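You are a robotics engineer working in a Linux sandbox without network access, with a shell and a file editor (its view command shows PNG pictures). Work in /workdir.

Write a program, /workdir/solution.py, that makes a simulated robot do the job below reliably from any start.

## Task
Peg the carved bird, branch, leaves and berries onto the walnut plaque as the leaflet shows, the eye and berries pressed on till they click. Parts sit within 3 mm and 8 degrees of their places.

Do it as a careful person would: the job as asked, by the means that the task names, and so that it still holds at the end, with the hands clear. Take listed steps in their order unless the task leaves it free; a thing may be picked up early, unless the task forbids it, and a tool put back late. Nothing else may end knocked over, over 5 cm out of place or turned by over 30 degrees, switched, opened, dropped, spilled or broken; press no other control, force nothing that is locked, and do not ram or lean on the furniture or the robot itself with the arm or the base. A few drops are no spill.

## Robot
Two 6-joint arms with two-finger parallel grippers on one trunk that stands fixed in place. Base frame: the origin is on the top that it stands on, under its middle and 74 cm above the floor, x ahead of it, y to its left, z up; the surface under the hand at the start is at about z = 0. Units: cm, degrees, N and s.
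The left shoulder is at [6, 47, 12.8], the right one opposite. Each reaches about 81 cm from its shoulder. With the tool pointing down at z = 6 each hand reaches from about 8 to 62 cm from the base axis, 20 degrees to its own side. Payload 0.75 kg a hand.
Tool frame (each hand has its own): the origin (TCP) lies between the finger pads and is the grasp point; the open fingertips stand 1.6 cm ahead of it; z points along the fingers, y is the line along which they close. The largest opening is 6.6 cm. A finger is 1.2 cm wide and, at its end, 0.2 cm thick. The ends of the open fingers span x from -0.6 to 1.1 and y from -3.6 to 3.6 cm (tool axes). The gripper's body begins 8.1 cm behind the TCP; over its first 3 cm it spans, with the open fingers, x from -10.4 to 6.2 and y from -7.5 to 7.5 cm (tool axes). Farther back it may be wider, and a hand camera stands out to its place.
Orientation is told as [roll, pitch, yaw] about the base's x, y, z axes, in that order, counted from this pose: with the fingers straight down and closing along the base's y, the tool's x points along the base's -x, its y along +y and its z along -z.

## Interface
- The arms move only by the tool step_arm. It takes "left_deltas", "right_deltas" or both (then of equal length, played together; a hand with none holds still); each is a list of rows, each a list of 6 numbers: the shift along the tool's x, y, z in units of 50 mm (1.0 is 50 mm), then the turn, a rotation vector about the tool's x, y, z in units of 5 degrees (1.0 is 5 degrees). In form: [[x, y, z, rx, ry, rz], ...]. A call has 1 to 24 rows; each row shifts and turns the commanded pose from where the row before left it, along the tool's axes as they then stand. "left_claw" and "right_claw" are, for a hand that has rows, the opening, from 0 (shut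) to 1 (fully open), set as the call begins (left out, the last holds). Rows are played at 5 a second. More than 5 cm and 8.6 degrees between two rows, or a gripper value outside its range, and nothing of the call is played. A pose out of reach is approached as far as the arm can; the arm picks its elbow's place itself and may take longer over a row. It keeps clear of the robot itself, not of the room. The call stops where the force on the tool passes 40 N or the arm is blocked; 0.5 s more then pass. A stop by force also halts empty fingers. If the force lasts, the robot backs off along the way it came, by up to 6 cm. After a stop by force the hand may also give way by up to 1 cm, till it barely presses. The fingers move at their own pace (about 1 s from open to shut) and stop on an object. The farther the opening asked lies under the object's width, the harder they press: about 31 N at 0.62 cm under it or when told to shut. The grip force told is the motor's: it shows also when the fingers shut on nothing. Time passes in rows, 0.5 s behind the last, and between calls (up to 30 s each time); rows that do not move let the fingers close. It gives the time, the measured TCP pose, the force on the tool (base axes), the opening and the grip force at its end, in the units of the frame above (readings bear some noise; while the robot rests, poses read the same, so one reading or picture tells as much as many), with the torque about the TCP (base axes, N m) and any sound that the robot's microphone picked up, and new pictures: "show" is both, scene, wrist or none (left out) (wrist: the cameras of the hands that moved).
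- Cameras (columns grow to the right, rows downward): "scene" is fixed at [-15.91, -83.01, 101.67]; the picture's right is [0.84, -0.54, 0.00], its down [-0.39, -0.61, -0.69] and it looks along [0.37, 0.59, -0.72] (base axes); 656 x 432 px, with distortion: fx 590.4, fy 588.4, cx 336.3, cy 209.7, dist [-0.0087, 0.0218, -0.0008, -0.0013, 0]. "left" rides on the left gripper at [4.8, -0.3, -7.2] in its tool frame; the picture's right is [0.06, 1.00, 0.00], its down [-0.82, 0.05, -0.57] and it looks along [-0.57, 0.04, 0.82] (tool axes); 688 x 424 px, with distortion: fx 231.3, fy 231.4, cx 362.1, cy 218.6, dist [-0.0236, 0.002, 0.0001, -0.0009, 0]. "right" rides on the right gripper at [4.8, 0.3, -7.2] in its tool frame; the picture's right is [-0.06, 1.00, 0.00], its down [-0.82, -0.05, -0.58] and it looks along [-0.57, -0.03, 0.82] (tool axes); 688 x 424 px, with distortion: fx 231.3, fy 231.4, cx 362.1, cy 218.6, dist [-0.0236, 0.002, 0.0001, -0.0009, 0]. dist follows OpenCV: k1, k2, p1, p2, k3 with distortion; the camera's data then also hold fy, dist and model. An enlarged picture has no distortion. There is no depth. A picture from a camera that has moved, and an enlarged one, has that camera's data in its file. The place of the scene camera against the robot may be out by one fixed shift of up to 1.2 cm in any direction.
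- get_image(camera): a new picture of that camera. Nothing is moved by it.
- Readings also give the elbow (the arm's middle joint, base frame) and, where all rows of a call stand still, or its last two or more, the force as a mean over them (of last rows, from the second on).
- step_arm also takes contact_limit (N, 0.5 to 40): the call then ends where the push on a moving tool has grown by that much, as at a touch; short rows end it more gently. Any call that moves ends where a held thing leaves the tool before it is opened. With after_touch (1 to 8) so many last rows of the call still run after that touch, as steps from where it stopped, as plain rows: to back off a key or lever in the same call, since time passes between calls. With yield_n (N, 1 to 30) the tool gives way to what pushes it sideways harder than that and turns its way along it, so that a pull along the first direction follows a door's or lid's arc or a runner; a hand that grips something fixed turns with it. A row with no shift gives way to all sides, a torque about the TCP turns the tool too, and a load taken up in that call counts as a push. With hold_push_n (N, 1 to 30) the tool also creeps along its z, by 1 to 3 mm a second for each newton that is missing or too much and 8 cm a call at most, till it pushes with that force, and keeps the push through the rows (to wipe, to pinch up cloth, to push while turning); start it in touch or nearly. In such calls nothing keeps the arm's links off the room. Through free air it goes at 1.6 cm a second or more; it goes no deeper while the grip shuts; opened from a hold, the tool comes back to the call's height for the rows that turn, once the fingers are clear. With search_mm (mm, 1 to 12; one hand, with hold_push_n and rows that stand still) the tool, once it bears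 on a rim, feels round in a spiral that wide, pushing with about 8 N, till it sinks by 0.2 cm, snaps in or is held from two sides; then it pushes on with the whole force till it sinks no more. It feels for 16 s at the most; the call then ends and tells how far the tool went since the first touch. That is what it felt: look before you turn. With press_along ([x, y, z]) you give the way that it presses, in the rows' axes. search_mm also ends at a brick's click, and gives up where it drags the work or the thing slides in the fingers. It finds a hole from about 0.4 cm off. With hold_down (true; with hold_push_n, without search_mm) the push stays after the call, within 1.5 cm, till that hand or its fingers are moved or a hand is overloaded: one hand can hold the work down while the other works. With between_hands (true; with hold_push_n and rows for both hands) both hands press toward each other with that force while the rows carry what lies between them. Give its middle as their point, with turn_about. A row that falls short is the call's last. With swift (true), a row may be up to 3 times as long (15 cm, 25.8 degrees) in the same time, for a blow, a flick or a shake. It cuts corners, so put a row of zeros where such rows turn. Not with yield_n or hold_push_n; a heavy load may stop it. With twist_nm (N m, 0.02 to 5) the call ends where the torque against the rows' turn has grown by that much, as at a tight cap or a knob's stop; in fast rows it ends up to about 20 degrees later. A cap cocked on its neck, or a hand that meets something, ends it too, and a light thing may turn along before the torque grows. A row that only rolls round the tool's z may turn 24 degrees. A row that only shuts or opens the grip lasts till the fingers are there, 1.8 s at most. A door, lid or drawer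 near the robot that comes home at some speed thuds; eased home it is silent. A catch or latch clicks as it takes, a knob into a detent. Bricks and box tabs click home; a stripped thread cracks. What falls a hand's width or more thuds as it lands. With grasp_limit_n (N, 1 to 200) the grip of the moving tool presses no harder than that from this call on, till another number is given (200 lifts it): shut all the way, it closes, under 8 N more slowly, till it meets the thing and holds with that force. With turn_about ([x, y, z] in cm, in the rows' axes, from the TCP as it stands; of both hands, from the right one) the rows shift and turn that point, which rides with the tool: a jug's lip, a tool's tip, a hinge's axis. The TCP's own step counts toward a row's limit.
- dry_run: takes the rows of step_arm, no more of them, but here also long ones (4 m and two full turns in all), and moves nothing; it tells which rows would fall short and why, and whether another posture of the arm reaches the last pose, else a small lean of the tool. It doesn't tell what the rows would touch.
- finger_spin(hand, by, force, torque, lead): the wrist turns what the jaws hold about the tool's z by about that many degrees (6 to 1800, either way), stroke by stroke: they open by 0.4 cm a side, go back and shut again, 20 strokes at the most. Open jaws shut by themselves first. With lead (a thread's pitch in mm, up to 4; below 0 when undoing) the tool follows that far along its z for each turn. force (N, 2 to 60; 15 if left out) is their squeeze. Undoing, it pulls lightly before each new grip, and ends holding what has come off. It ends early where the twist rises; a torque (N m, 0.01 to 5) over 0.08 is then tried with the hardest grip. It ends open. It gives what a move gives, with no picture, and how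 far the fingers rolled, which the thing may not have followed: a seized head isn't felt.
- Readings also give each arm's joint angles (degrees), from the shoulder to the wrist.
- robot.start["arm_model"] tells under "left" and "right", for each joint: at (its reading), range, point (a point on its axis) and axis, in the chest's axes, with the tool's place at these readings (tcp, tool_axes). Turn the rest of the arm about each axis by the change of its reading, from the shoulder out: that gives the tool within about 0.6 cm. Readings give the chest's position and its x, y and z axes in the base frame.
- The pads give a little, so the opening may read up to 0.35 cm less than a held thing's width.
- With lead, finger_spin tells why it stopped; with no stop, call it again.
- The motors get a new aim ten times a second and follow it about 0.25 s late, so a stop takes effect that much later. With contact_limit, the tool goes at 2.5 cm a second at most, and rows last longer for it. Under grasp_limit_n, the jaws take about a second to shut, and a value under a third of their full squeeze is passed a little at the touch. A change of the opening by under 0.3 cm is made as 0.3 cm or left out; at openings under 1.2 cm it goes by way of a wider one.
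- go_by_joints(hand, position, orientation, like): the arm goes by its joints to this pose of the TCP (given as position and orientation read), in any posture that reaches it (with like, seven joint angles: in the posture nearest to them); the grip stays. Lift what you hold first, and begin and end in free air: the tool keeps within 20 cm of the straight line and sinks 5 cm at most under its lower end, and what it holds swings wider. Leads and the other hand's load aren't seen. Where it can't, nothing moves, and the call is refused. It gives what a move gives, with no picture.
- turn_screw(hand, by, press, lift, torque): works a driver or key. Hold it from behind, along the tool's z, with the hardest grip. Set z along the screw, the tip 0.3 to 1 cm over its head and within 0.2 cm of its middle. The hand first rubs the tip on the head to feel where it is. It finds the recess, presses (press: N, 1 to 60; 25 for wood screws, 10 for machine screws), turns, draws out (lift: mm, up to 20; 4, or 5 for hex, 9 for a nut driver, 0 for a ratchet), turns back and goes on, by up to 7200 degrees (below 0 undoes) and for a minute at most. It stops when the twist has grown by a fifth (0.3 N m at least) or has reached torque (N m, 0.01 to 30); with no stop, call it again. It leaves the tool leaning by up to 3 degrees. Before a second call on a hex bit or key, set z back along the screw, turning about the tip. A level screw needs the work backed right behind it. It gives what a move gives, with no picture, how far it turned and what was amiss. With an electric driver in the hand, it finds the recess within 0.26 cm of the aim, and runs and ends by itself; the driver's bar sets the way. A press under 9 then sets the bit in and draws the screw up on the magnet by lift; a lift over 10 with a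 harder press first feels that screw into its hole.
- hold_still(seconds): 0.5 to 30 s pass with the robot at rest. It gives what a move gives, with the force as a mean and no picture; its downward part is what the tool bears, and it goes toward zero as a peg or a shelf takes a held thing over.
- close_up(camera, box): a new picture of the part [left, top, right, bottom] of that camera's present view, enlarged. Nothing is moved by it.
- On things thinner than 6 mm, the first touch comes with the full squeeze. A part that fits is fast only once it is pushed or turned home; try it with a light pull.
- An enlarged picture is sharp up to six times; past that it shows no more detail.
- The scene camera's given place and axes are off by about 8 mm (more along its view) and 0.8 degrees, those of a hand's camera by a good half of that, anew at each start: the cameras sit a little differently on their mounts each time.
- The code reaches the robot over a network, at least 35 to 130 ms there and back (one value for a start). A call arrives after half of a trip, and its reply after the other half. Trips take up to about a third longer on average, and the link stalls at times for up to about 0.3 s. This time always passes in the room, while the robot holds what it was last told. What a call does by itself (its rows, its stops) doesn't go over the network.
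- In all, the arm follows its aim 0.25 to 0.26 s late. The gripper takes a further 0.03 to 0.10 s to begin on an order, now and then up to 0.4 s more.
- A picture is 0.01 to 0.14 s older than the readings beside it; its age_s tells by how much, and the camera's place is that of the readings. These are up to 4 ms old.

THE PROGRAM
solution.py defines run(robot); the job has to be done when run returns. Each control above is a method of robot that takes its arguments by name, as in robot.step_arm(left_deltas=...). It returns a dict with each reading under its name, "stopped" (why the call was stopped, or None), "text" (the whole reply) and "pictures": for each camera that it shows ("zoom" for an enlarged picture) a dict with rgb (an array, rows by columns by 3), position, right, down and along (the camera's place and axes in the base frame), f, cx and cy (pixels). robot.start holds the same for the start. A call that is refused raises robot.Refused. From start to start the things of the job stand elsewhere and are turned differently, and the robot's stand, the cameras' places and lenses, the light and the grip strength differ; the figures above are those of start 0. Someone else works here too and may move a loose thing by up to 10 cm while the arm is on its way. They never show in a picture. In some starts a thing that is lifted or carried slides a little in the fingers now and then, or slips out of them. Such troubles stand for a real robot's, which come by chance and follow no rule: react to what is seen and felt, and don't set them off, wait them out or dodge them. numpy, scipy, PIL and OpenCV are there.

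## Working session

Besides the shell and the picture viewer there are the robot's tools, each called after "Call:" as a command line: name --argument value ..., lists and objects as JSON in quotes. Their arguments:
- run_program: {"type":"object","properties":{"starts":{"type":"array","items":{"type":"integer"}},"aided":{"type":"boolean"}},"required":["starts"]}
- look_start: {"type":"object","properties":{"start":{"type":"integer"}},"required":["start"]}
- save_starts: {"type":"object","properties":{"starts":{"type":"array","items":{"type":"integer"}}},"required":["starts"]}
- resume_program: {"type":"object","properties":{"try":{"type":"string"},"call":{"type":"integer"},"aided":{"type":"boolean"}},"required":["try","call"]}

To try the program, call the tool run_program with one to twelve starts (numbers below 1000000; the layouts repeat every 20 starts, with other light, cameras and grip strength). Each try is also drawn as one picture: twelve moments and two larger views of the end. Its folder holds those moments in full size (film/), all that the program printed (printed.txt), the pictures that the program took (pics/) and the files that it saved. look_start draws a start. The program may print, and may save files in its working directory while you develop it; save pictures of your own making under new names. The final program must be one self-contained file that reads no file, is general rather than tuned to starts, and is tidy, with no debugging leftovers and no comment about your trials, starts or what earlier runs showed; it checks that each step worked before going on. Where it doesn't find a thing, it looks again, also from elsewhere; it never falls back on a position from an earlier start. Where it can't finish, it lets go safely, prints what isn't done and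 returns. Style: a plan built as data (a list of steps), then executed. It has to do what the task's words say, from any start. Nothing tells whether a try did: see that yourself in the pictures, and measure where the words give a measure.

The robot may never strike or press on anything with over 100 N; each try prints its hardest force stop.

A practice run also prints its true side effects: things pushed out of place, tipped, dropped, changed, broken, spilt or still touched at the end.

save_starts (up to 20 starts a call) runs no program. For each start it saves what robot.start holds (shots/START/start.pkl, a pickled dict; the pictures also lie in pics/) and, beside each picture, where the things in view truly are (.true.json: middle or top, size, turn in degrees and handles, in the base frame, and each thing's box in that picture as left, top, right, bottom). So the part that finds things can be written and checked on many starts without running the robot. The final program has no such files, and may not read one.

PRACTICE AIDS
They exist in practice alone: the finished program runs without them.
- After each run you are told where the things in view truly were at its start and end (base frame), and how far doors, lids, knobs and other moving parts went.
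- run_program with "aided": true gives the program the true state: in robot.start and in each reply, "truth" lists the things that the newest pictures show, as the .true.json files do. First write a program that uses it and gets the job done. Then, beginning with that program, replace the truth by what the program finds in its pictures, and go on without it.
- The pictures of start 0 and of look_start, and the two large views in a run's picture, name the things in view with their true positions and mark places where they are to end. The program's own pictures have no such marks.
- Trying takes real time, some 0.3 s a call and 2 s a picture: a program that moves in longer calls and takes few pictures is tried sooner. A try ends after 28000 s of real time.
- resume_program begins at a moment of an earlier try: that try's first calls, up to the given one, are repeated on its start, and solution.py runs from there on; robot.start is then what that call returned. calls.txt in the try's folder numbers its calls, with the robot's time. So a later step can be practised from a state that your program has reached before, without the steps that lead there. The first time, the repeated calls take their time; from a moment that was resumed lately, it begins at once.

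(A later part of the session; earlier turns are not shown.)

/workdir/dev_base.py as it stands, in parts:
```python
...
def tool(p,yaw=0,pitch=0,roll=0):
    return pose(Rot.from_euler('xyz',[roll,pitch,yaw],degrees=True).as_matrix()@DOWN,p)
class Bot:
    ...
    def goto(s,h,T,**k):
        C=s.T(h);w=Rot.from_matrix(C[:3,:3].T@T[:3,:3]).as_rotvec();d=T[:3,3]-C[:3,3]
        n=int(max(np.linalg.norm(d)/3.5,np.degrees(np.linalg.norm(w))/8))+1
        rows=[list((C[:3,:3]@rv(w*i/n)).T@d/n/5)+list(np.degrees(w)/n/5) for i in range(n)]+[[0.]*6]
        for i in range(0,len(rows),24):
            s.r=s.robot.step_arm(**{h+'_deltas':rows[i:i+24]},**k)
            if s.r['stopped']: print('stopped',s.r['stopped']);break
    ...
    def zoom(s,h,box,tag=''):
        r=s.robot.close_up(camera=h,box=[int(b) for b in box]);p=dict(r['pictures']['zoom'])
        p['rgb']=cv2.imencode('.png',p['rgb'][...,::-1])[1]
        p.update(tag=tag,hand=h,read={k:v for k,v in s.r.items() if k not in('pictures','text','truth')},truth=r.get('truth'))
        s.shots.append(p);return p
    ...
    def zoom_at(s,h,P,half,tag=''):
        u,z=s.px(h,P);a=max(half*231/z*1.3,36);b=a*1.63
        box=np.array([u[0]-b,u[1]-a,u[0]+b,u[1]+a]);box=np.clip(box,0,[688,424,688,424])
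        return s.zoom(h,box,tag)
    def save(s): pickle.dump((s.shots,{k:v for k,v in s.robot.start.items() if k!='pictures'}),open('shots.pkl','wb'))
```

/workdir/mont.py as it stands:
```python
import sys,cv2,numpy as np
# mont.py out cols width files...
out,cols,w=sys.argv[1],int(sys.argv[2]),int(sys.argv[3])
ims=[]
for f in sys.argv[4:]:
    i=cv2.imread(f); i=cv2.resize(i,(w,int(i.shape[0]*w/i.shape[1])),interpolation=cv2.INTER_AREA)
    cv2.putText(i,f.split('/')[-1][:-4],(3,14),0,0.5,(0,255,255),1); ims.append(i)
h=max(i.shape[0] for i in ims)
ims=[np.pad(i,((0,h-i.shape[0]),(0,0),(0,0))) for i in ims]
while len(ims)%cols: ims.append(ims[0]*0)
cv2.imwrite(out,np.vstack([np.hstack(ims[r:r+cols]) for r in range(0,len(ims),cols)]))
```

Call:
run_program --starts '[6]'

```text
start 6: the program ran to its end; ended at 36 s after 29 calls; force stops 0; side effects: none; picture: runs/005_start6/film.png
truly, at the start (base frame, cm): carved branch middle [47.5, 3.2, 2.0], turned -104.0 degrees; carved bird body middle [26.3, 19.8, 2.4], turned 165.0 degrees; carved tail middle [31.4, 31.2, 2.0], turned 177.0 degrees; carved wing middle [45.3, 25.6, 1.9], turned -168.0 degrees; carved leaf middle [16.1, -32.4, 0.8], turned 177.0 degrees; carved leaf middle [28.9, -31.4, 2.0], turned -98.0 degrees; carved leaf middle [18.7, -16.4, 1.5], turned -15.0 degrees; carved leaf middle [17.3, -26.8, 0.8], turned -99.0 degrees; carved leaf middle [48.9, -6.2, 2.0], turned -155.0 degrees; eye bead middle [37.5, 21.3, 1.7], turned 175.0 degrees; wooden berry middle [47.0, -11.4, 2.0], turned -103.0 degrees; wooden berry middle [48.3, -23.4, 2.0], turned -117.0 degrees; wooden berry middle [39.4, -25.1, 2.0], turned 54.0 degrees; walnut plaque middle [32.7, 0.0, 2.6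], turned -90.0 degrees; bird plaque project board middle [36.2, 0.0, 1.0], turned -90.0 degrees; leaflet middle [63.5, 0.0, 13.3], turned -90.0 degrees
truly, at the end (base frame, cm): carved branch middle [47.5, 3.2, 2.0], turned -104.0 degrees; carved bird body middle [26.3, 19.8, 2.4], turned 165.0 degrees; carved tail middle [31.4, 31.2, 2.0], turned 177.0 degrees; carved wing middle [45.3, 25.6, 1.9], turned -168.0 degrees; carved leaf middle [16.1, -32.4, 0.8], turned 177.0 degrees; carved leaf middle [28.9, -31.4, 2.0], turned -98.0 degrees; carved leaf middle [18.7, -16.4, 1.5], turned -15.0 degrees; carved leaf middle [17.3, -26.8, 0.8], turned -99.0 degrees; carved leaf middle [48.9, -6.2, 2.0], turned -155.0 degrees; eye bead middle [37.5, 21.3, 1.7], turned 175.0 degrees; wooden berry middle [47.0, -11.4, 2.0], turned -103.0 degrees; wooden berry middle [48.3, -23.4, 2.0], turned -117.0 degrees; wooden berry middle [39.4, -25.1, 2.0], turned 54.0 degrees; walnut plaque middle [32.7, 0.0, 2.6], turned -90.0 degrees; bird plaque project board middle [36.2, 0.0, 1.0], turned -90.0 degrees; duster middle [28.5, -44.2, 1.9], its own corners [[37.2, -44.5, 0.1], [25.9, -50.6, 0.1], [28.7, -39.4, 0.1], [35.0, -42.8, 3.6]], 17% lying open
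[33.3, 0.34, 16.09] [0.1, -0.3, 0.0] [59.8, 41.8, 0.0, 38.9, -0.3, 99.3, 59.7]
[33.02, -0.11, 16.11] [-0.1, 9.6, -0.2] [57.2, 54.7, 0.0, 14.8, 9.1, 115.5, 60.5]
[25.89, 0.09, 10.52] [1.6, 0.8, -0.1] [67.0, 34.2, 0.0, 63.1, 0.1, 84.5, 66.8]
[32.73, 5.92, 15.98] [-0.3, -0.2, -59.8] [56.8, 27.1, 0.0, 64.6, 0.3, 88.2, -3.0]
[33.06, -1.74, 17.7] [-1.3, 1.0, 74.0] [61.0, 51.9, 0.0, 16.4, -0.2, 110.0, 135.0]
[31.98, 3.08, 15.92] [0.1, -0.1, -120.1] [59.4, 32.1, 0.0, 56.3, 0.0, 91.4, -60.8]
[32.14, 0.26, 17.71] [1.3, 0.9, -179.6] [60.9, 39.0, 0.0, 40.8, -0.2, 98.6, -118.8]
[29.79, -0.0, 14.14] [0.3, -19.8, 179.1] [57.0, 48.6, 0.0, 32.3, 17.4, 109.3, -119.6]
[27.88, 0.05, 12.82] [-0.7, -25.7, 0.1] [74.2, 27.4, 0.0, 73.9, -25.7, 72.3, 80.6]
[35.79, 4.85, 9.58] [-0.6, 0.0, 0.1] [54.6, 34.2, 0.0, 64.8, 0.3, 80.5, 54.6]
[36.1, -2.9, 9.28] [-0.1, 0.0, -0.1] [58.9, 60.1, 0.0, 17.2, 0.1, 102.7, 58.8]
[28.04, -4.62, 6.96] [1.8, 0.6, -0.1] [66.9, 50.0, 0.0, 41.1, -0.1, 90.8, 66.7]
[27.98, 5.0, 9.53] [-0.4, -0.1, 0.3] [62.3, 25.6, 0.0, 79.5, 0.2, 74.6, 62.5]
```

```bash
cd /workdir; ls runs/005_start6/pics | head -40 | tr '\n' ' '; python3 mont.py pics/m.png 3 600 $(ls runs/005_start6/pics/*zoom.png | head -12)
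```

```text
000_left.json 000_left.png 000_right.json 000_right.png 000_scene.json 000_scene.png 003_zoom.json 003_zoom.png 005_zoom.json 005_zoom.png 008_zoom.json 008_zoom.png 010_zoom.json 010_zoom.png 013_zoom.json 013_zoom.png 017_zoom.json 017_zoom.png 019_zoom.json 019_zoom.png 021_zoom.json 021_zoom.png 025_zoom.json 025_zoom.png 027_zoom.json 027_zoom.png 030_zoom.json 030_zoom.png 032_zoom.json 032_zoom.png 034_zoom.json 034_zoom.png 
```

View /workdir/pics/m.png

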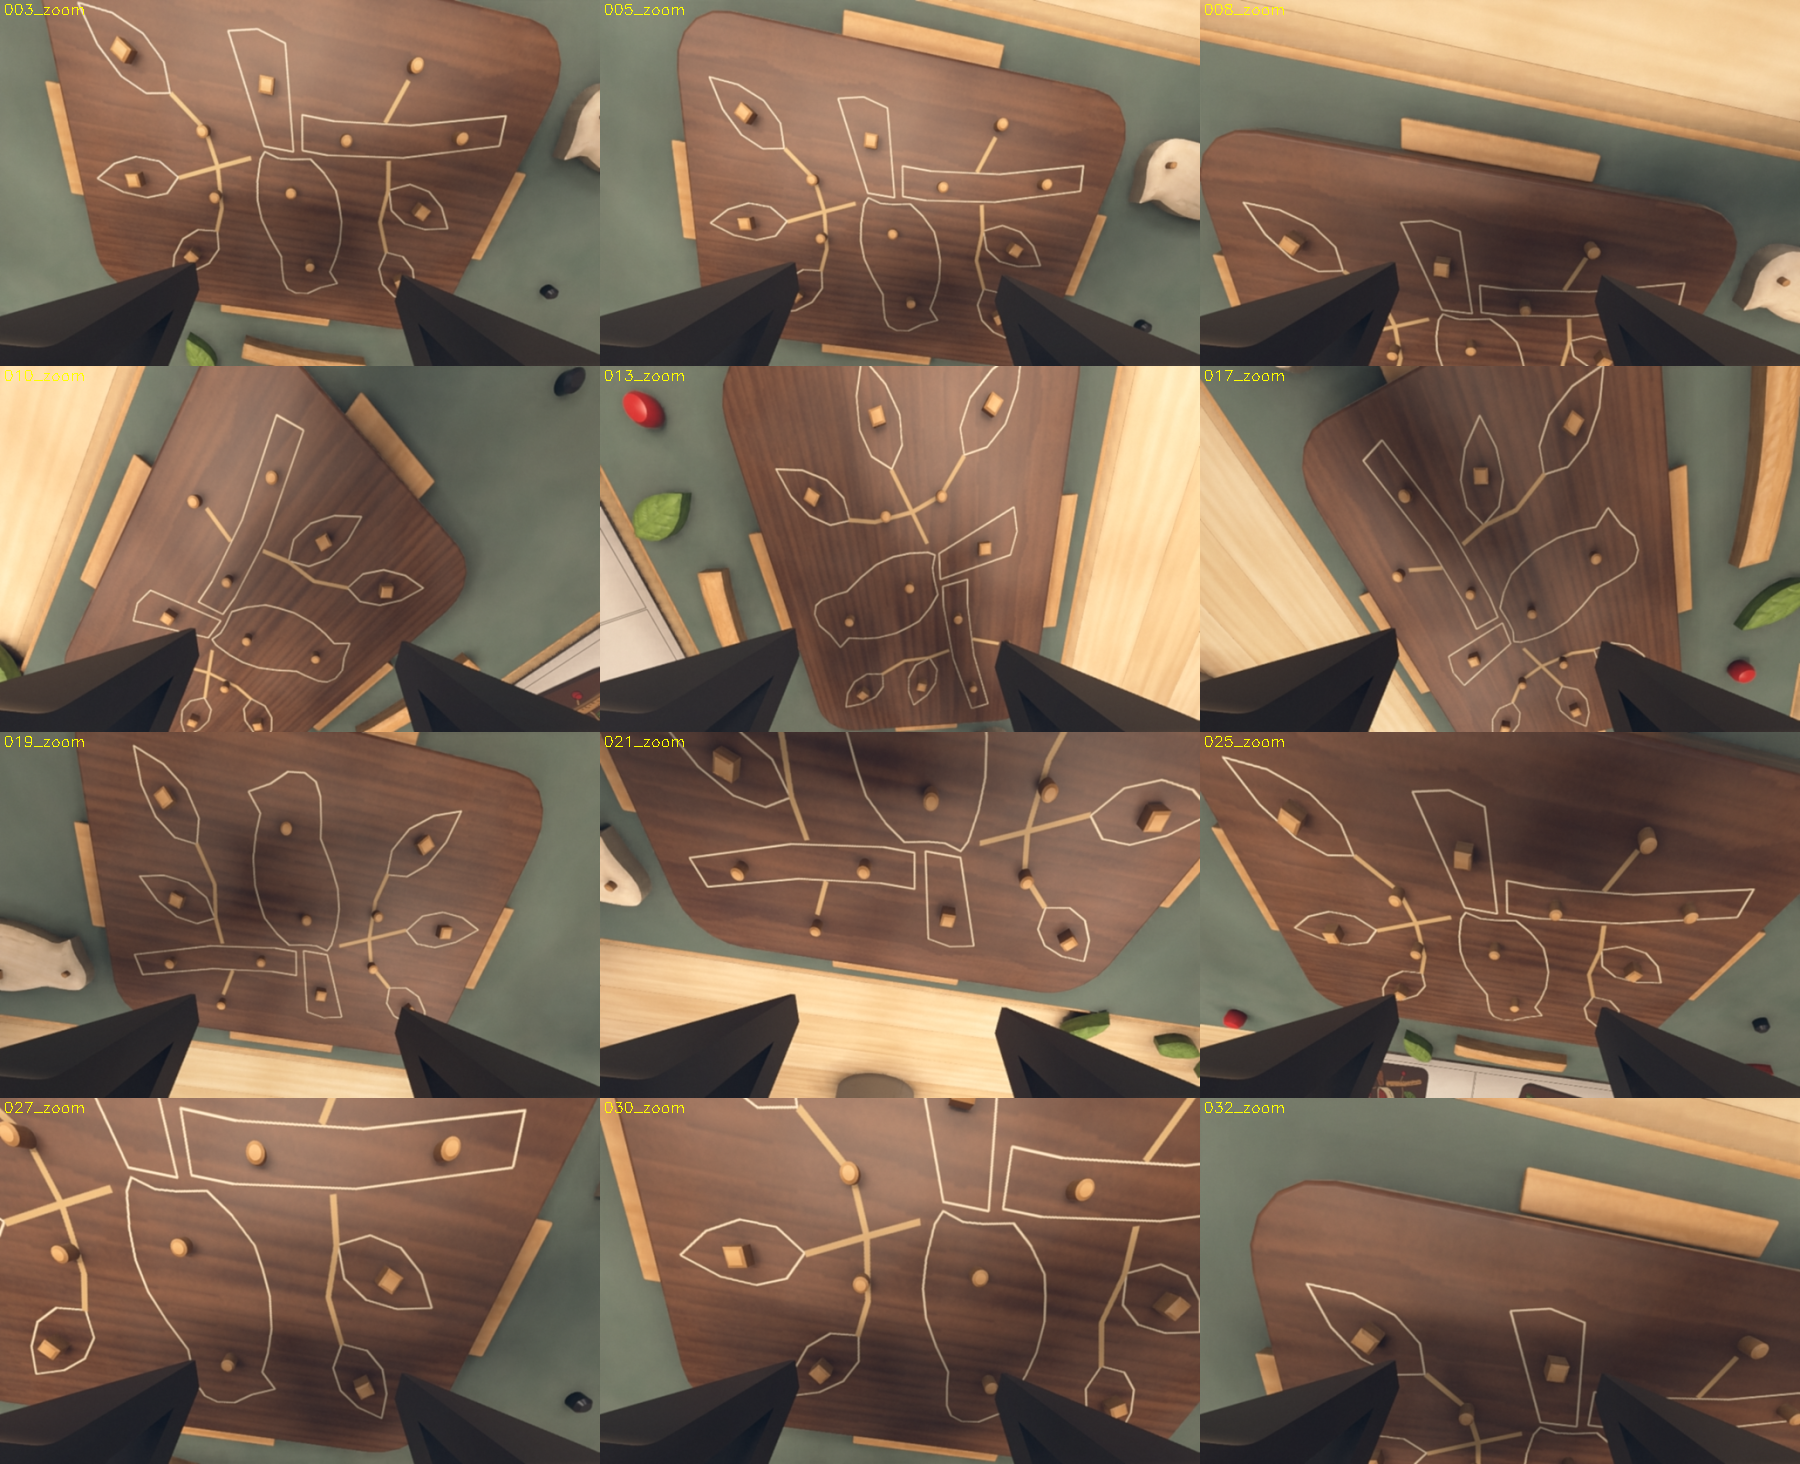

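```bash
cd /workdir; cat > vis0.py <<'E'
import numpy as np, pickle, cv2
from scipy.spatial.transform import Rotation as Rot
np.set_printoptions(precision=3,suppress=True,linewidth=200)
def rv(v): return Rot.from_rotvec(v).as_matrix()
def pose(R,p):
    T=np.eye(4);T[:3,:3]=R;T[:3,3]=p;return T
def load(run):
    import glob
    shots,st=pickle.load(open(glob.glob(f'runs/{run:03d}_*/shots.pkl')[0],'rb'))
    for s in shots:
        s['img']=cv2.imdecode(s['rgb'],1)
        s['T']=pose(Rot.from_matrix(np.array([s['right'],s['down'],s['along']]).T).as_matrix(),s['position'])
    return shots,st
def proj(s,T,P):
    X=(P-T[:3,3])@T[:3,:3]
    return X[...,:2]/X[...,2:]*s['f']+[s['cx'],s['cy']]
def ortho(s,T,z,x0,x1,y0,y1,k):
    # up = +x, left = +y
    xs=np.arange(x1,x0,-1/k);ys=np.arange(y1,y0,-1/k)
    P=np.stack([*np.meshgrid(xs,ys,indexing='ij'),np.full((len(xs),len(ys)),z)],-1)
    u=proj(s,T,P).astype('f4')
    return cv2.remap(s['img'],u[...,0],u[...,1],cv2.INTER_CUBIC)
E
python3 -c "
from vis0 import *
sh,st=load(5)
s=sh[6];o=ortho(s,s['T'],3.2,20,46,-16,16,40)
for x in range(20,47,2): cv2.putText(o,str(x),(0,(46-x)*40),0,.4,(255,255,0)); o[min((46-x)*40,o.shape[0]-1),::8]=(255,255,0)
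for y in range(-14,17,2): cv2.putText(o,str(y),((16-y)*40,10),0,.4,(255,255,0)); o[::8,(16-y)*40]=(255,255,0)
cv2.imwrite('pics/m.png',o)
"
```

```text
(no output)
```

View /workdir/pics/m.png

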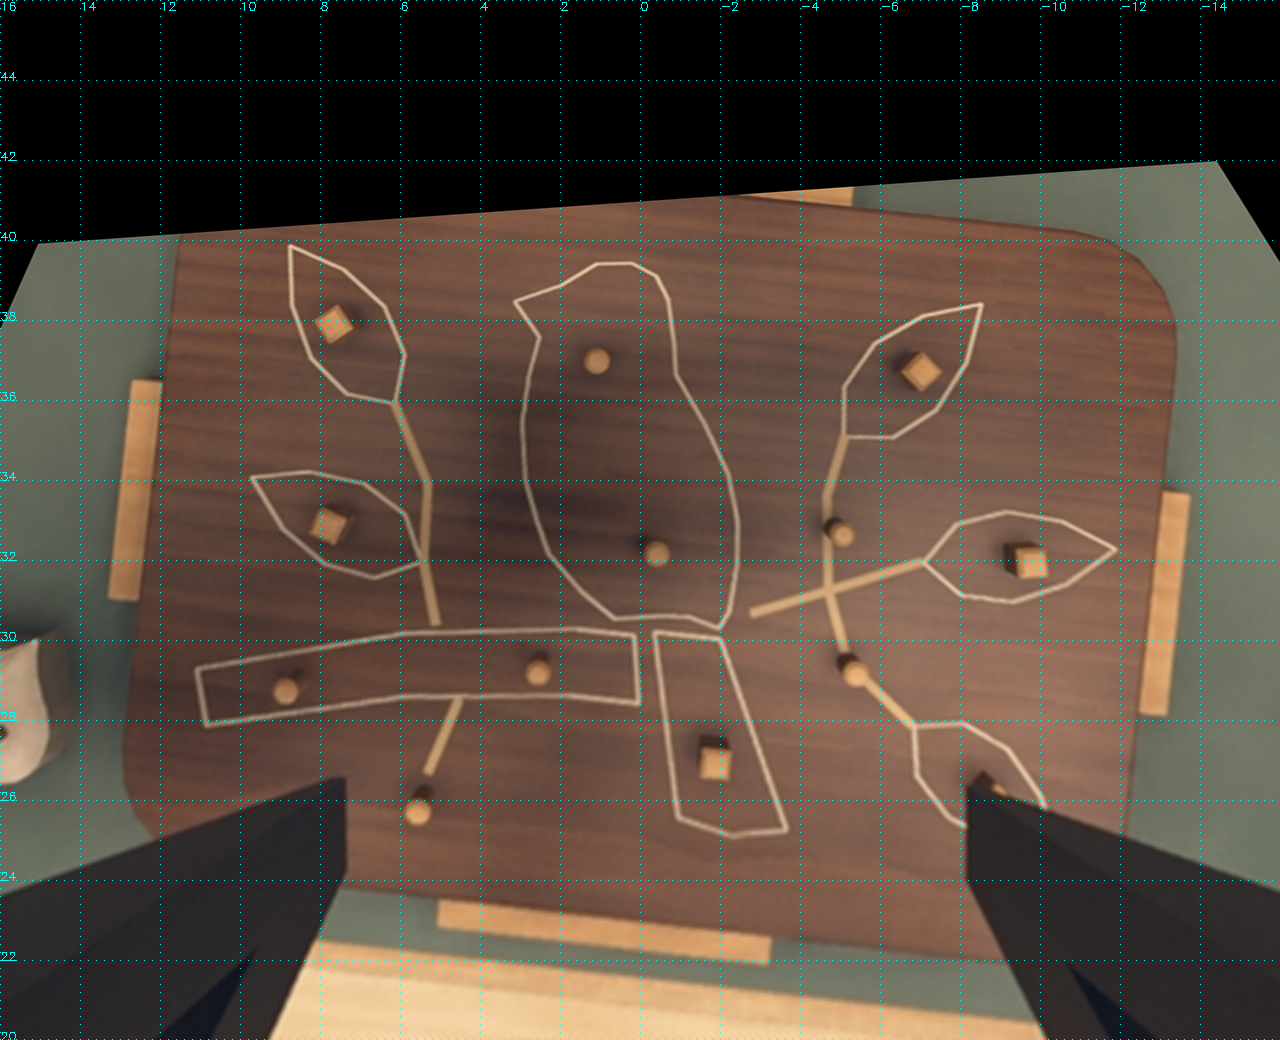

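```bash
cd /workdir; cat > ba1.py <<'E'
from vis0 import *
from scipy.optimize import least_squares
from scipy.ndimage import gaussian_filter1d
px=dict(
 la=[(290,245),(344,269),(385,306),(405,354),(396,403),(347,394),(311,358),(292,306)],
 lb=[(251,478),(310,471),(364,483),(404,513),(422,562),(375,578),(325,564),(283,530)],
 lc=[(982,304),(968,361),(937,410),(894,437),(844,436),(844,386),(874,344),(923,315)],
 ld=[(1116,549),(1068,584),(1014,602),(962,596),(923,562),(958,524),(1008,511),(1062,521)],
 le=[(1056,858),(997,848),(950,819),(917,775),(914,726),(964,723),(1009,749),(1042,797)],
 branch=[(197,668),(400,634),(580,628),(634,635),(639,704),(573,696),(400,697),(206,726)],
 tail=[(654,632),(721,638),(787,830),(733,836),(679,818)],
 body=[(515,301),(562,285),(597,264),(632,263),(657,276),(669,301),(677,375),(707,428),(729,474),(738,521),(737,571),(729,611),(719,628),(690,617),(655,615),(615,619),(582,593),(550,555),(535,517),(525,478),(521,428),(526,380),(540,337)],
 t1=[(396,403),(429,483),(424,562),(436,625)],t2=[(458,700),(428,774)],t3=[(845,436),(828,495),(829,590),(848,660),(914,726)],t4=[(751,614),(923,562)])
a=np.radians(5.5);R=np.array([[np.cos(a),-np.sin(a)],[np.sin(a),np.cos(a)]])
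M={k:(np.array([(46-r/40,16-c/40) for c,r in v])-[32,-0.1])@R.T+[32.7,0] for k,v in px.items()}
Z=3.2
def segs(M):
    out=[];i=0
    for k,v in M.items():
        n=len(v)
        for j in range(n if k[0]!='t' or k=='tail' else n-1): out.append((i+j,i+(j+1)%n,0.07 if k[0]!='t' or k=='tail' else 0.2))
        i+=n
    return np.vstack(list(M.values())),out
def samples(V,S,step=0.2,m=0.15):
    o=[]
    for a,b,w in S:
        L=np.linalg.norm(V[b]-V[a])
        for t in np.arange(m,L-m,step): o.append((a,b,t/L,w))
    o=np.array(o);return o[:,0].astype(int),o[:,1].astype(int),o[:,2],o[:,3]
def z3(P): return np.concatenate([P,np.full(P.shape[:-1]+(1,),Z)],-1)
def coarse(s,T,V,S):
    g=np.log(s['img'][...,1].astype('f4')+10);best=(-1,)
    o=ortho(dict(s,img=g),T,Z,18,48,-18,18,12);ok=cv2.erode((ortho(dict(s,img=np.ones_like(g)),T,Z,18,48,-18,18,12)>.5).astype('u1'),np.ones((7,7)))
    th=np.minimum(cv2.morphologyEx(o,cv2.MORPH_TOPHAT,np.ones((5,5))),.4)*ok;th=cv2.GaussianBlur(th,(0,0),1.5)
    for yaw in range(-12,13,2):
      for sc in (.85,.92,1,1.08,1.16):
        Q=(V-[32.7,0])@rv([0,0,np.radians(yaw)])[:2,:2].T*sc
        t=np.zeros((264,336),'f4');u=np.c_[168-Q[:,1]*12,132-Q[:,0]*12]
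        for a,b,w in S: cv2.line(t,tuple(u[a].astype(int)),tuple(u[b].astype(int)),1,1)
        t=cv2.GaussianBlur(t,(0,0),1.5)
        r=cv2.matchTemplate(th,t,cv2.TM_CCOEFF_NORMED);_,v,_,l=cv2.minMaxLoc(r)
        if v>best[0]: best=(v,yaw,sc,np.array([48-(l[1]+132)/12,18-(l[0]+168)/12]))
    v,yaw,sc,c=best;Rz=rv([0,0,-np.radians(yaw)]);T2=T.copy();T2[:3,:3]=Rz@T[:3,:3];T2[:3,3]=Rz@(T[:3,3]-np.r_[c,Z])/sc+[32.7,0,Z]
    return T2
def measure(s,T,V,smp,reach):
    a,b,t,w=smp;P=V[a]+(V[b]-V[a])*t[:,None];d=V[b]-V[a];d/=np.linalg.norm(d,axis=1)[:,None];n=d[:,::-1]*[1,-1]
    off=np.arange(-reach-.25,reach+.2501,.01);g=s['img'][...,1].astype('f4')
    pr=0
    for k in(-.06,0,.06):
        u=proj(s,T,z3(P[:,None]+n[:,None]*off[None,:,None]+k*d[:,None])).astype('f4')
        pr=pr+cv2.remap(g,u[...,0],u[...,1],cv2.INTER_CUBIC,borderValue=np.nan)
    pr=np.log(pr+20);A=gaussian_filter1d(pr,3,axis=1);B=gaussian_filter1d(pr,6,axis=1)
    c=np.where(w[:,None]<.1,A,B)[:,25:-25];side=np.maximum(A[:,:-50],A[:,50:]);sc=np.nan_to_num(c-side,nan=-1)
    sc[:,1:-1][(c[:,1:-1]<c[:,2:])|(c[:,1:-1]<c[:,:-2])]=-1;sc[:,[0,-1]]=-1
    i=sc.argmax(1).clip(1,c.shape[1]-2);r=np.arange(len(i));y0,y1,y2=c[r,i-1],c[r,i],c[r,i+1]
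    o=off[25+i]+.005*(y0-y2)/(y0-2*y1+y2-1e-9);ok=(sc[r,i]>.2)&np.isfinite(o)
    return ok,proj(s,T,z3(P+n*np.nan_to_num(o)[:,None]))
def res(s,T,V,smp,ok,u):
    U=proj(s,T,z3(V));A=U[smp[0][ok]];B=U[smp[1][ok]];d=B-A;d/=np.linalg.norm(d,axis=1)[:,None];e=u[ok]-A
    return e[:,0]*d[:,1]-e[:,1]*d[:,0]
def upd(T,x): return T@pose(rv(x[3:]/10),x[:3])
def refine(s,T,V,smp,sched=(.6,.5,.4,.3,.2,.12,.12)):
    for reach in sched:
        ok,u=measure(s,T,V,smp,reach)
        r=least_squares(lambda x:np.r_[res(s,upd(T,x),V,smp,ok,u),x*.3],np.zeros(6),loss='cauchy',f_scale=reach*6);T=upd(T,r.x)
    return T,ok.sum(),np.median(abs(r.fun))
def ba(sh,V,S,it=3):
    for _ in range(it):
        smp=samples(V,S);ms=[measure(s,s['Tp'],V,smp,.15) for s in sh];n=len(sh)
        def f(x):
            W=V+x[6*n:].reshape(-1,2)
            return np.concatenate([res(s,upd(s['Tp'],x[6*i:6*i+6]),W,smp,*ms[i]) for i,s in enumerate(sh)]+[x[6*n:]*2])
        r=least_squares(f,np.zeros(6*n+V.size),loss='cauchy',f_scale=.4,max_nfev=8)
        V=V+r.x[6*n:].reshape(-1,2)
        for i,s in enumerate(sh): s['Tp']=upd(s['Tp'],r.x[6*i:6*i+6])
        print('ba',np.median(abs(r.fun)),np.percentile(abs(r.fun),90))
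    return V
if __name__=='__main__':
    sh,st=load(5);V,S=segs(M);smp=samples(V,S)
    for s in sh:
        s['Tp'],n,e=refine(s,coarse(s,s['T'],V,S),V,smp)
        D=np.linalg.inv(s['T'])@s['Tp'];print(n,round(e,2),s['Tp'][:3,3]-s['T'][:3,3],np.degrees(Rot.from_matrix(s['Tp'][:3,:3]@s['T'][:3,:3].T).as_rotvec()))
    V=ba(sh,V,S)
    pickle.dump((V,S,M,[s['Tp'] for s in sh]),open('ba1.pkl','wb'))
    acc=[]
    for s in sh:
        o=ortho(s,s['Tp'],Z,21.5,44,-15,15,50).astype('f4');o[o.max(2)<45]=np.nan;acc.append(o)
    o=np.nan_to_num(np.nanmedian(acc,0)).astype('u1')
    for v in V: cv2.circle(o,(int((15-v[1])*50),int((44-v[0])*50)),2,(0,0,255),-1)
    cv2.imwrite('pics/m.png',o)
E
time python3 ba1.py 2>&1 | grep -v Warn
```

```text
552 0.19 [-0.267 -0.258  0.137] [-0.41  0.49  5.33]
537 0.19 [-0.185 -0.219  0.177] [0.59  0.456 5.287]
291 0.17 [-0.163 -0.237  0.189] [-0.144  0.033  5.294]
499 0.15 [-0.258  0.087  0.051] [0.037 0.516 5.44 ]
564 0.2 [ 0.256 -0.503  0.088] [-0.24  -0.166  5.385]
534 0.14 [ 0.211  0.585 -0.003] [0.239 0.502 5.408]
567 0.14 [0.649 0.543 0.012] [0.    0.116 5.506]
392 0.2 [0.742 0.423 0.039] [ 2.228 -0.403  4.977]
538 0.18 [-0.265 -0.268 -0.053] [-2.651  0.304  4.745]
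421 0.27 [-0.253 -0.474  0.242] [-0.331  0.557  5.353]
409 0.28 [-0.414 -0.252  0.259] [-0.407  0.319  5.371]
232 0.17 [-0.292 -0.266  0.276] [ 0.214 -0.055  5.47 ]
332 0.21 [-0.09  -0.398  0.27 ] [-0.163  0.412  5.346]
ba 0.06630703873265542 0.19504293692926672
ba 0.034823459001070534 0.10832816611585065
ba 0.031354794370699324 0.09786323462108376
real	0m15.657s
user	0m18.367s
sys	0m1.756s
```

View /workdir/pics/m.png

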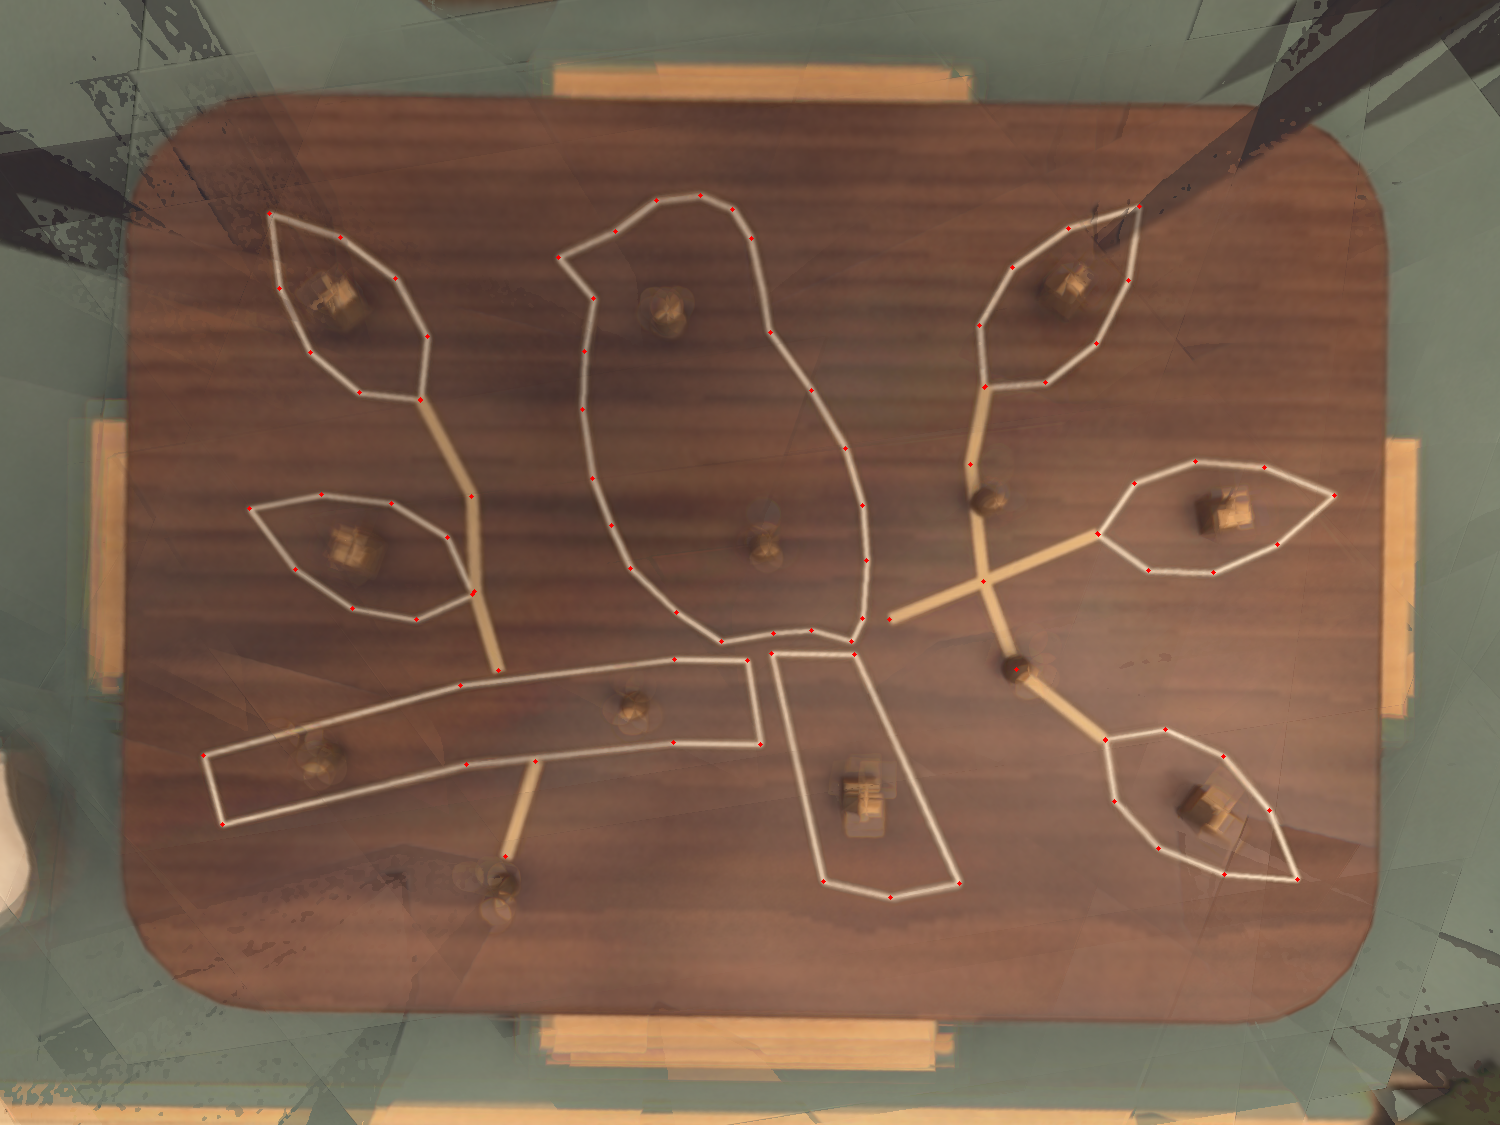

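```bash
cd /workdir; cat > ba2.py <<'E'
from ba1 import *
V,S,M,Ts=pickle.load(open('ba1.pkl','rb'))
idx={};i=0
for k,v in M.items(): idx[k]=slice(i,i+len(v));i+=len(v)
def tf(x,V): return (V-[32.82+x[2],-.1+x[3]])@rv([0,0,np.radians(x[1])])[:2,:2].T*x[0]
for k in('la','lb','lc','ld','le'):
    L=V[idx[k]];c=(L[0]+L[4])/2;d=L[0]-L[4];l=np.linalg.norm(d);d/=l;q=(L-c)@np.array([d,[-d[1],d[0]]]).T
    print(k,c,round(np.degrees(np.arctan2(d[1],d[0])),2),q.T.ravel())
best=[]
sel=np.r_[V[idx['branch']][[0,3,4,7]],V[idx['tail']],V[idx['body']][[0,2,3,4,6,12,15,22]]]
for sc in np.arange(1.0,1.06,.001):
  for a in np.arange(0.2,1.2,.05):
    Q=tf([sc,a,0,0],sel);z=np.exp(2j*np.pi*Q/.1).mean(0);best.append((abs(z).sum(),sc,a,np.angle(z)/2/np.pi*.1))
best.sort(key=lambda b:-b[0]);print(*best[:5],sep='\n')
_,sc,a,o=best[0]
for k in M: print(k,(tf([sc,a,0,0],V[idx[k]])-o).round(2).tolist())
E
python3 ba2.py
```

```text
la [37.868  8.096] 38.98 [ 2.394  1.132 -0.208 -1.504 -2.394 -1.514 -0.266  1.105 -0.    -0.8   -1.137 -0.894 -0.     0.869  1.119  0.785]
lb [32.965  7.777] 68.95 [ 2.389  1.15  -0.224 -1.499 -2.389 -1.514 -0.244  1.096 -0.    -0.777 -1.126 -0.89  -0.     0.876  1.125  0.805]
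lc [38.059 -6.24 ] -40.62 [ 2.389  1.115 -0.26  -1.517 -2.389 -1.5   -0.202  1.137  0.    -0.784 -1.122 -0.869 -0.     0.89   1.133  0.796]
ld [33.699 -9.324] -80.43 [ 2.394  1.111 -0.255 -1.528 -2.394 -1.504 -0.227  1.113  0.    -0.785 -1.131 -0.869 -0.     0.901  1.127  0.783]
le [27.811 -9.028] -126.13 [ 2.386  1.141 -0.234 -1.496 -2.386 -1.522 -0.277  1.119  0.    -0.772 -1.125 -0.886  0.     0.871  1.121  0.786]
(np.float64(0.848379777142193), np.float64(1.0149999999999983), np.float64(0.7), array([-0.03 ,  0.045]))
(np.float64(0.8410412108442711), np.float64(1.0579999999999936), np.float64(0.44999999999999996), array([-0.022,  0.028]))
(np.float64(0.8342277961408975), np.float64(1.0159999999999982), np.float64(0.7), array([-0.032,  0.048]))
(np.float64(0.8322766949988738), np.float64(1.0309999999999966), np.float64(0.7499999999999998), array([-0.027,  0.016]))
(np.float64(0.8302435290402425), np.float64(1.0229999999999975), np.float64(0.7999999999999998), array([0.018, 0.022]))
la [[6.92, 9.89], [6.45, 8.44], [5.63, 7.31], [4.46, 6.66], [3.18, 6.78], [3.31, 8.03], [4.12, 9.04], [5.41, 9.66]]
lb [[0.92, 10.22], [1.23, 8.77], [1.07, 7.34], [0.4, 6.21], [-0.76, 5.68], [-1.29, 6.82], [-1.08, 8.12], [-0.3, 9.28]]
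lc [[7.28, -7.77], [5.78, -7.55], [4.49, -6.92], [3.68, -5.9], [3.56, -4.66], [4.84, -4.54], [6.0, -5.2], [6.83, -6.33]]
ld [[1.47, -11.79], [0.45, -10.65], [-0.14, -9.35], [-0.11, -8.03], [0.6, -7.0], [1.66, -7.73], [2.12, -8.97], [2.02, -10.37]]
le [[-6.35, -11.14], [-6.25, -9.66], [-5.74, -8.31], [-4.8, -7.41], [-3.54, -7.2], [-3.33, -8.42], [-3.85, -9.6], [-4.95, -10.56]]
branch [[-4.09, 11.09], [-2.61, 5.91], [-2.02, 1.56], [-2.03, 0.09], [-3.73, -0.21], [-3.72, 1.57], [-4.22, 5.75], [-5.49, 10.7]]
tail [[-1.88, -0.41], [-1.88, -2.1], [-6.5, -4.27], [-6.8, -2.89], [-6.5, -1.51]]
body [[6.1, 4.02], [6.64, 2.88], [7.28, 2.03], [7.39, 1.14], [7.12, 0.5], [6.53, 0.11], [4.63, -0.3], [3.46, -1.16], [2.3, -1.85], [1.14, -2.22], [0.03, -2.32], [-1.15, -2.25], [-1.61, -2.03], [-1.4, -1.22], [-1.47, -0.43], [-1.66, 0.62], [-1.07, 1.53], [-0.19, 2.48], [0.66, 2.88], [1.63, 3.26], [3.02, 3.49], [4.2, 3.46], [5.27, 3.29]]
t1 [[3.17, 6.78], [1.23, 5.72], [-0.71, 5.64], [-2.31, 5.13]]
t2 [[-4.14, 4.35], [-6.08, 4.94]]
t3 [[3.58, -4.69], [2.01, -4.39], [-0.38, -4.69], [-2.15, -5.38], [-3.56, -7.2]]
t4 [[-1.16, -2.79], [0.63, -6.99]]
```

```bash
cd /workdir; cat dev_base.py > solution.py; cat >> solution.py <<'E'
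def run(robot):
    b=Bot(robot)
    b.goto('right',tool([25,-32,25]))
    def orbit(h,P,half,tag,yaws,tilts,d=3.0):
        for yaw,pitch in zip(yaws,tilts):
            T=tool([0,0,0],yaw,pitch);T[:3,3]=np.array(P)-T[:3,2]*(d+1.5)-T[:3,0]*(0.5)
            T[2,3]=max(T[2,3],P[2]+4)
            b.goto(h,T);b.goto(h,T)
            b.zoom_at(h,P,half,tag)
            b.zoom(h,[0,0,688,424],'wide')
    tr={}
    for t in robot.start['truth']: tr.setdefault(t['name'].split()[-1],[]).append(t['centre'])
    Y=[60,0,-60,-120,-180];
    for n,half in(('body',4),('tail',2.7),('wing',2.7),('bead',1)):
        orbit('left',tr[n][0],half,n,Y+[-150,-90,-30],[0]*5+[-35]*3,d=5 if n=='body' else 3)
        b.goto('left',tool([30,25,15],0))
    b.save()
E
```

```text
(no output)
```

Call:
run_program --starts '[6]' --aided true

```text
start 6: the program ran to its end; ended at 120 s after 133 calls; force stops 0; side effects: none; picture: runs/006_start6/film.png
truly, at the start (base frame, cm): carved branch middle [47.5, 3.2, 2.0], turned -104.0 degrees; carved bird body middle [26.3, 19.8, 2.4], turned 165.0 degrees; carved tail middle [31.4, 31.2, 2.0], turned 177.0 degrees; carved wing middle [45.3, 25.6, 1.9], turned -168.0 degrees; carved leaf middle [16.1, -32.4, 0.8], turned 177.0 degrees; carved leaf middle [28.9, -31.4, 2.0], turned -98.0 degrees; carved leaf middle [18.7, -16.4, 1.5], turned -15.0 degrees; carved leaf middle [17.3, -26.8, 0.8], turned -99.0 degrees; carved leaf middle [48.9, -6.2, 2.0], turned -155.0 degrees; eye bead middle [37.5, 21.3, 1.7], turned 175.0 degrees; wooden berry middle [47.0, -11.4, 2.0], turned -103.0 degrees; wooden berry middle [48.3, -23.4, 2.0], turned -117.0 degrees; wooden berry middle [39.4, -25.1, 2.0], turned 54.0 degrees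; walnut plaque middle [32.7, 0.0, 2.6], turned -90.0 degrees; bird plaque project board middle [36.2, 0.0, 1.0], turned -90.0 degrees; leaflet middle [63.5, 0.0, 13.3], turned -90.0 degrees
truly, at the end (base frame, cm): carved branch middle [47.5, 3.2, 2.0], turned -104.0 degrees; carved bird body middle [26.3, 19.8, 2.4], turned 165.0 degrees; carved tail middle [31.4, 31.2, 2.0], turned 177.0 degrees; carved wing middle [45.3, 25.6, 1.9], turned -168.0 degrees; carved leaf middle [16.1, -32.4, 0.8], turned 177.0 degrees; carved leaf middle [28.9, -31.4, 2.0], turned -98.0 degrees; carved leaf middle [18.7, -16.4, 1.5], turned -15.0 degrees; carved leaf middle [17.3, -26.8, 0.8], turned -99.0 degrees; carved leaf middle [48.9, -6.2, 2.0], turned -155.0 degrees; eye bead middle [37.5, 21.3, 1.7], turned 175.0 degrees; wooden berry middle [47.0, -11.4, 2.0], turned -103.0 degrees; wooden berry middle [48.3, -23.4, 2.0], turned -117.0 degrees; wooden berry middle [39.4, -25.1, 2.0], turned 54.0 degrees; duster middle [28.5, -44.2, 1.9], its own corners [[37.2, -44.5, 0.1], [25.9, -50.6, 0.1], [28.7, -39.4, 0.1], [35.0, -42.8, 3.6]], 17% lying open; walnut plaque middle [32.7, 0.0, 2.6], turned -90.0 degrees; bird plaque project board middle [36.2, 0.0, 1.0], turned -90.0 degrees
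```

```bash
cd /workdir; cat >> vis0.py <<'E'
def mont(ims,cols,w=None,out='pics/m.png'):
    if w: ims=[cv2.resize(i,(w,int(i.shape[0]*w/i.shape[1])),interpolation=cv2.INTER_AREA) for i in ims]
    h=max(i.shape[0] for i in ims);w=max(i.shape[1] for i in ims)
    ims=[np.pad(i,((0,h-i.shape[0]),(0,w-i.shape[1]),(0,0))) for i in ims]
    while len(ims)%cols: ims.append(ims[0]*0)
    cv2.imwrite(out,np.vstack([np.hstack(ims[r:r+cols]) for r in range(0,len(ims),cols)]))
E
python3 -c "
from vis0 import *
sh,st=load(6)
z=[s for s in sh if s['tag']!='wide']
print([round(s['f']) for s in z])
mont([z[i+k]['img'][:,84:604] for i in (0,8,16,24) for k in (1,3,5,7)],4,440)
"
```

```text
[538, 551, 538, 529, 541, 545, 541, 545, 695, 712, 706, 695, 706, 711, 710, 711, 690, 711, 706, 666, 705, 727, 711, 710, 1339, 1339, 1340, 1341, 1339, 1339, 1339, 1338]
```

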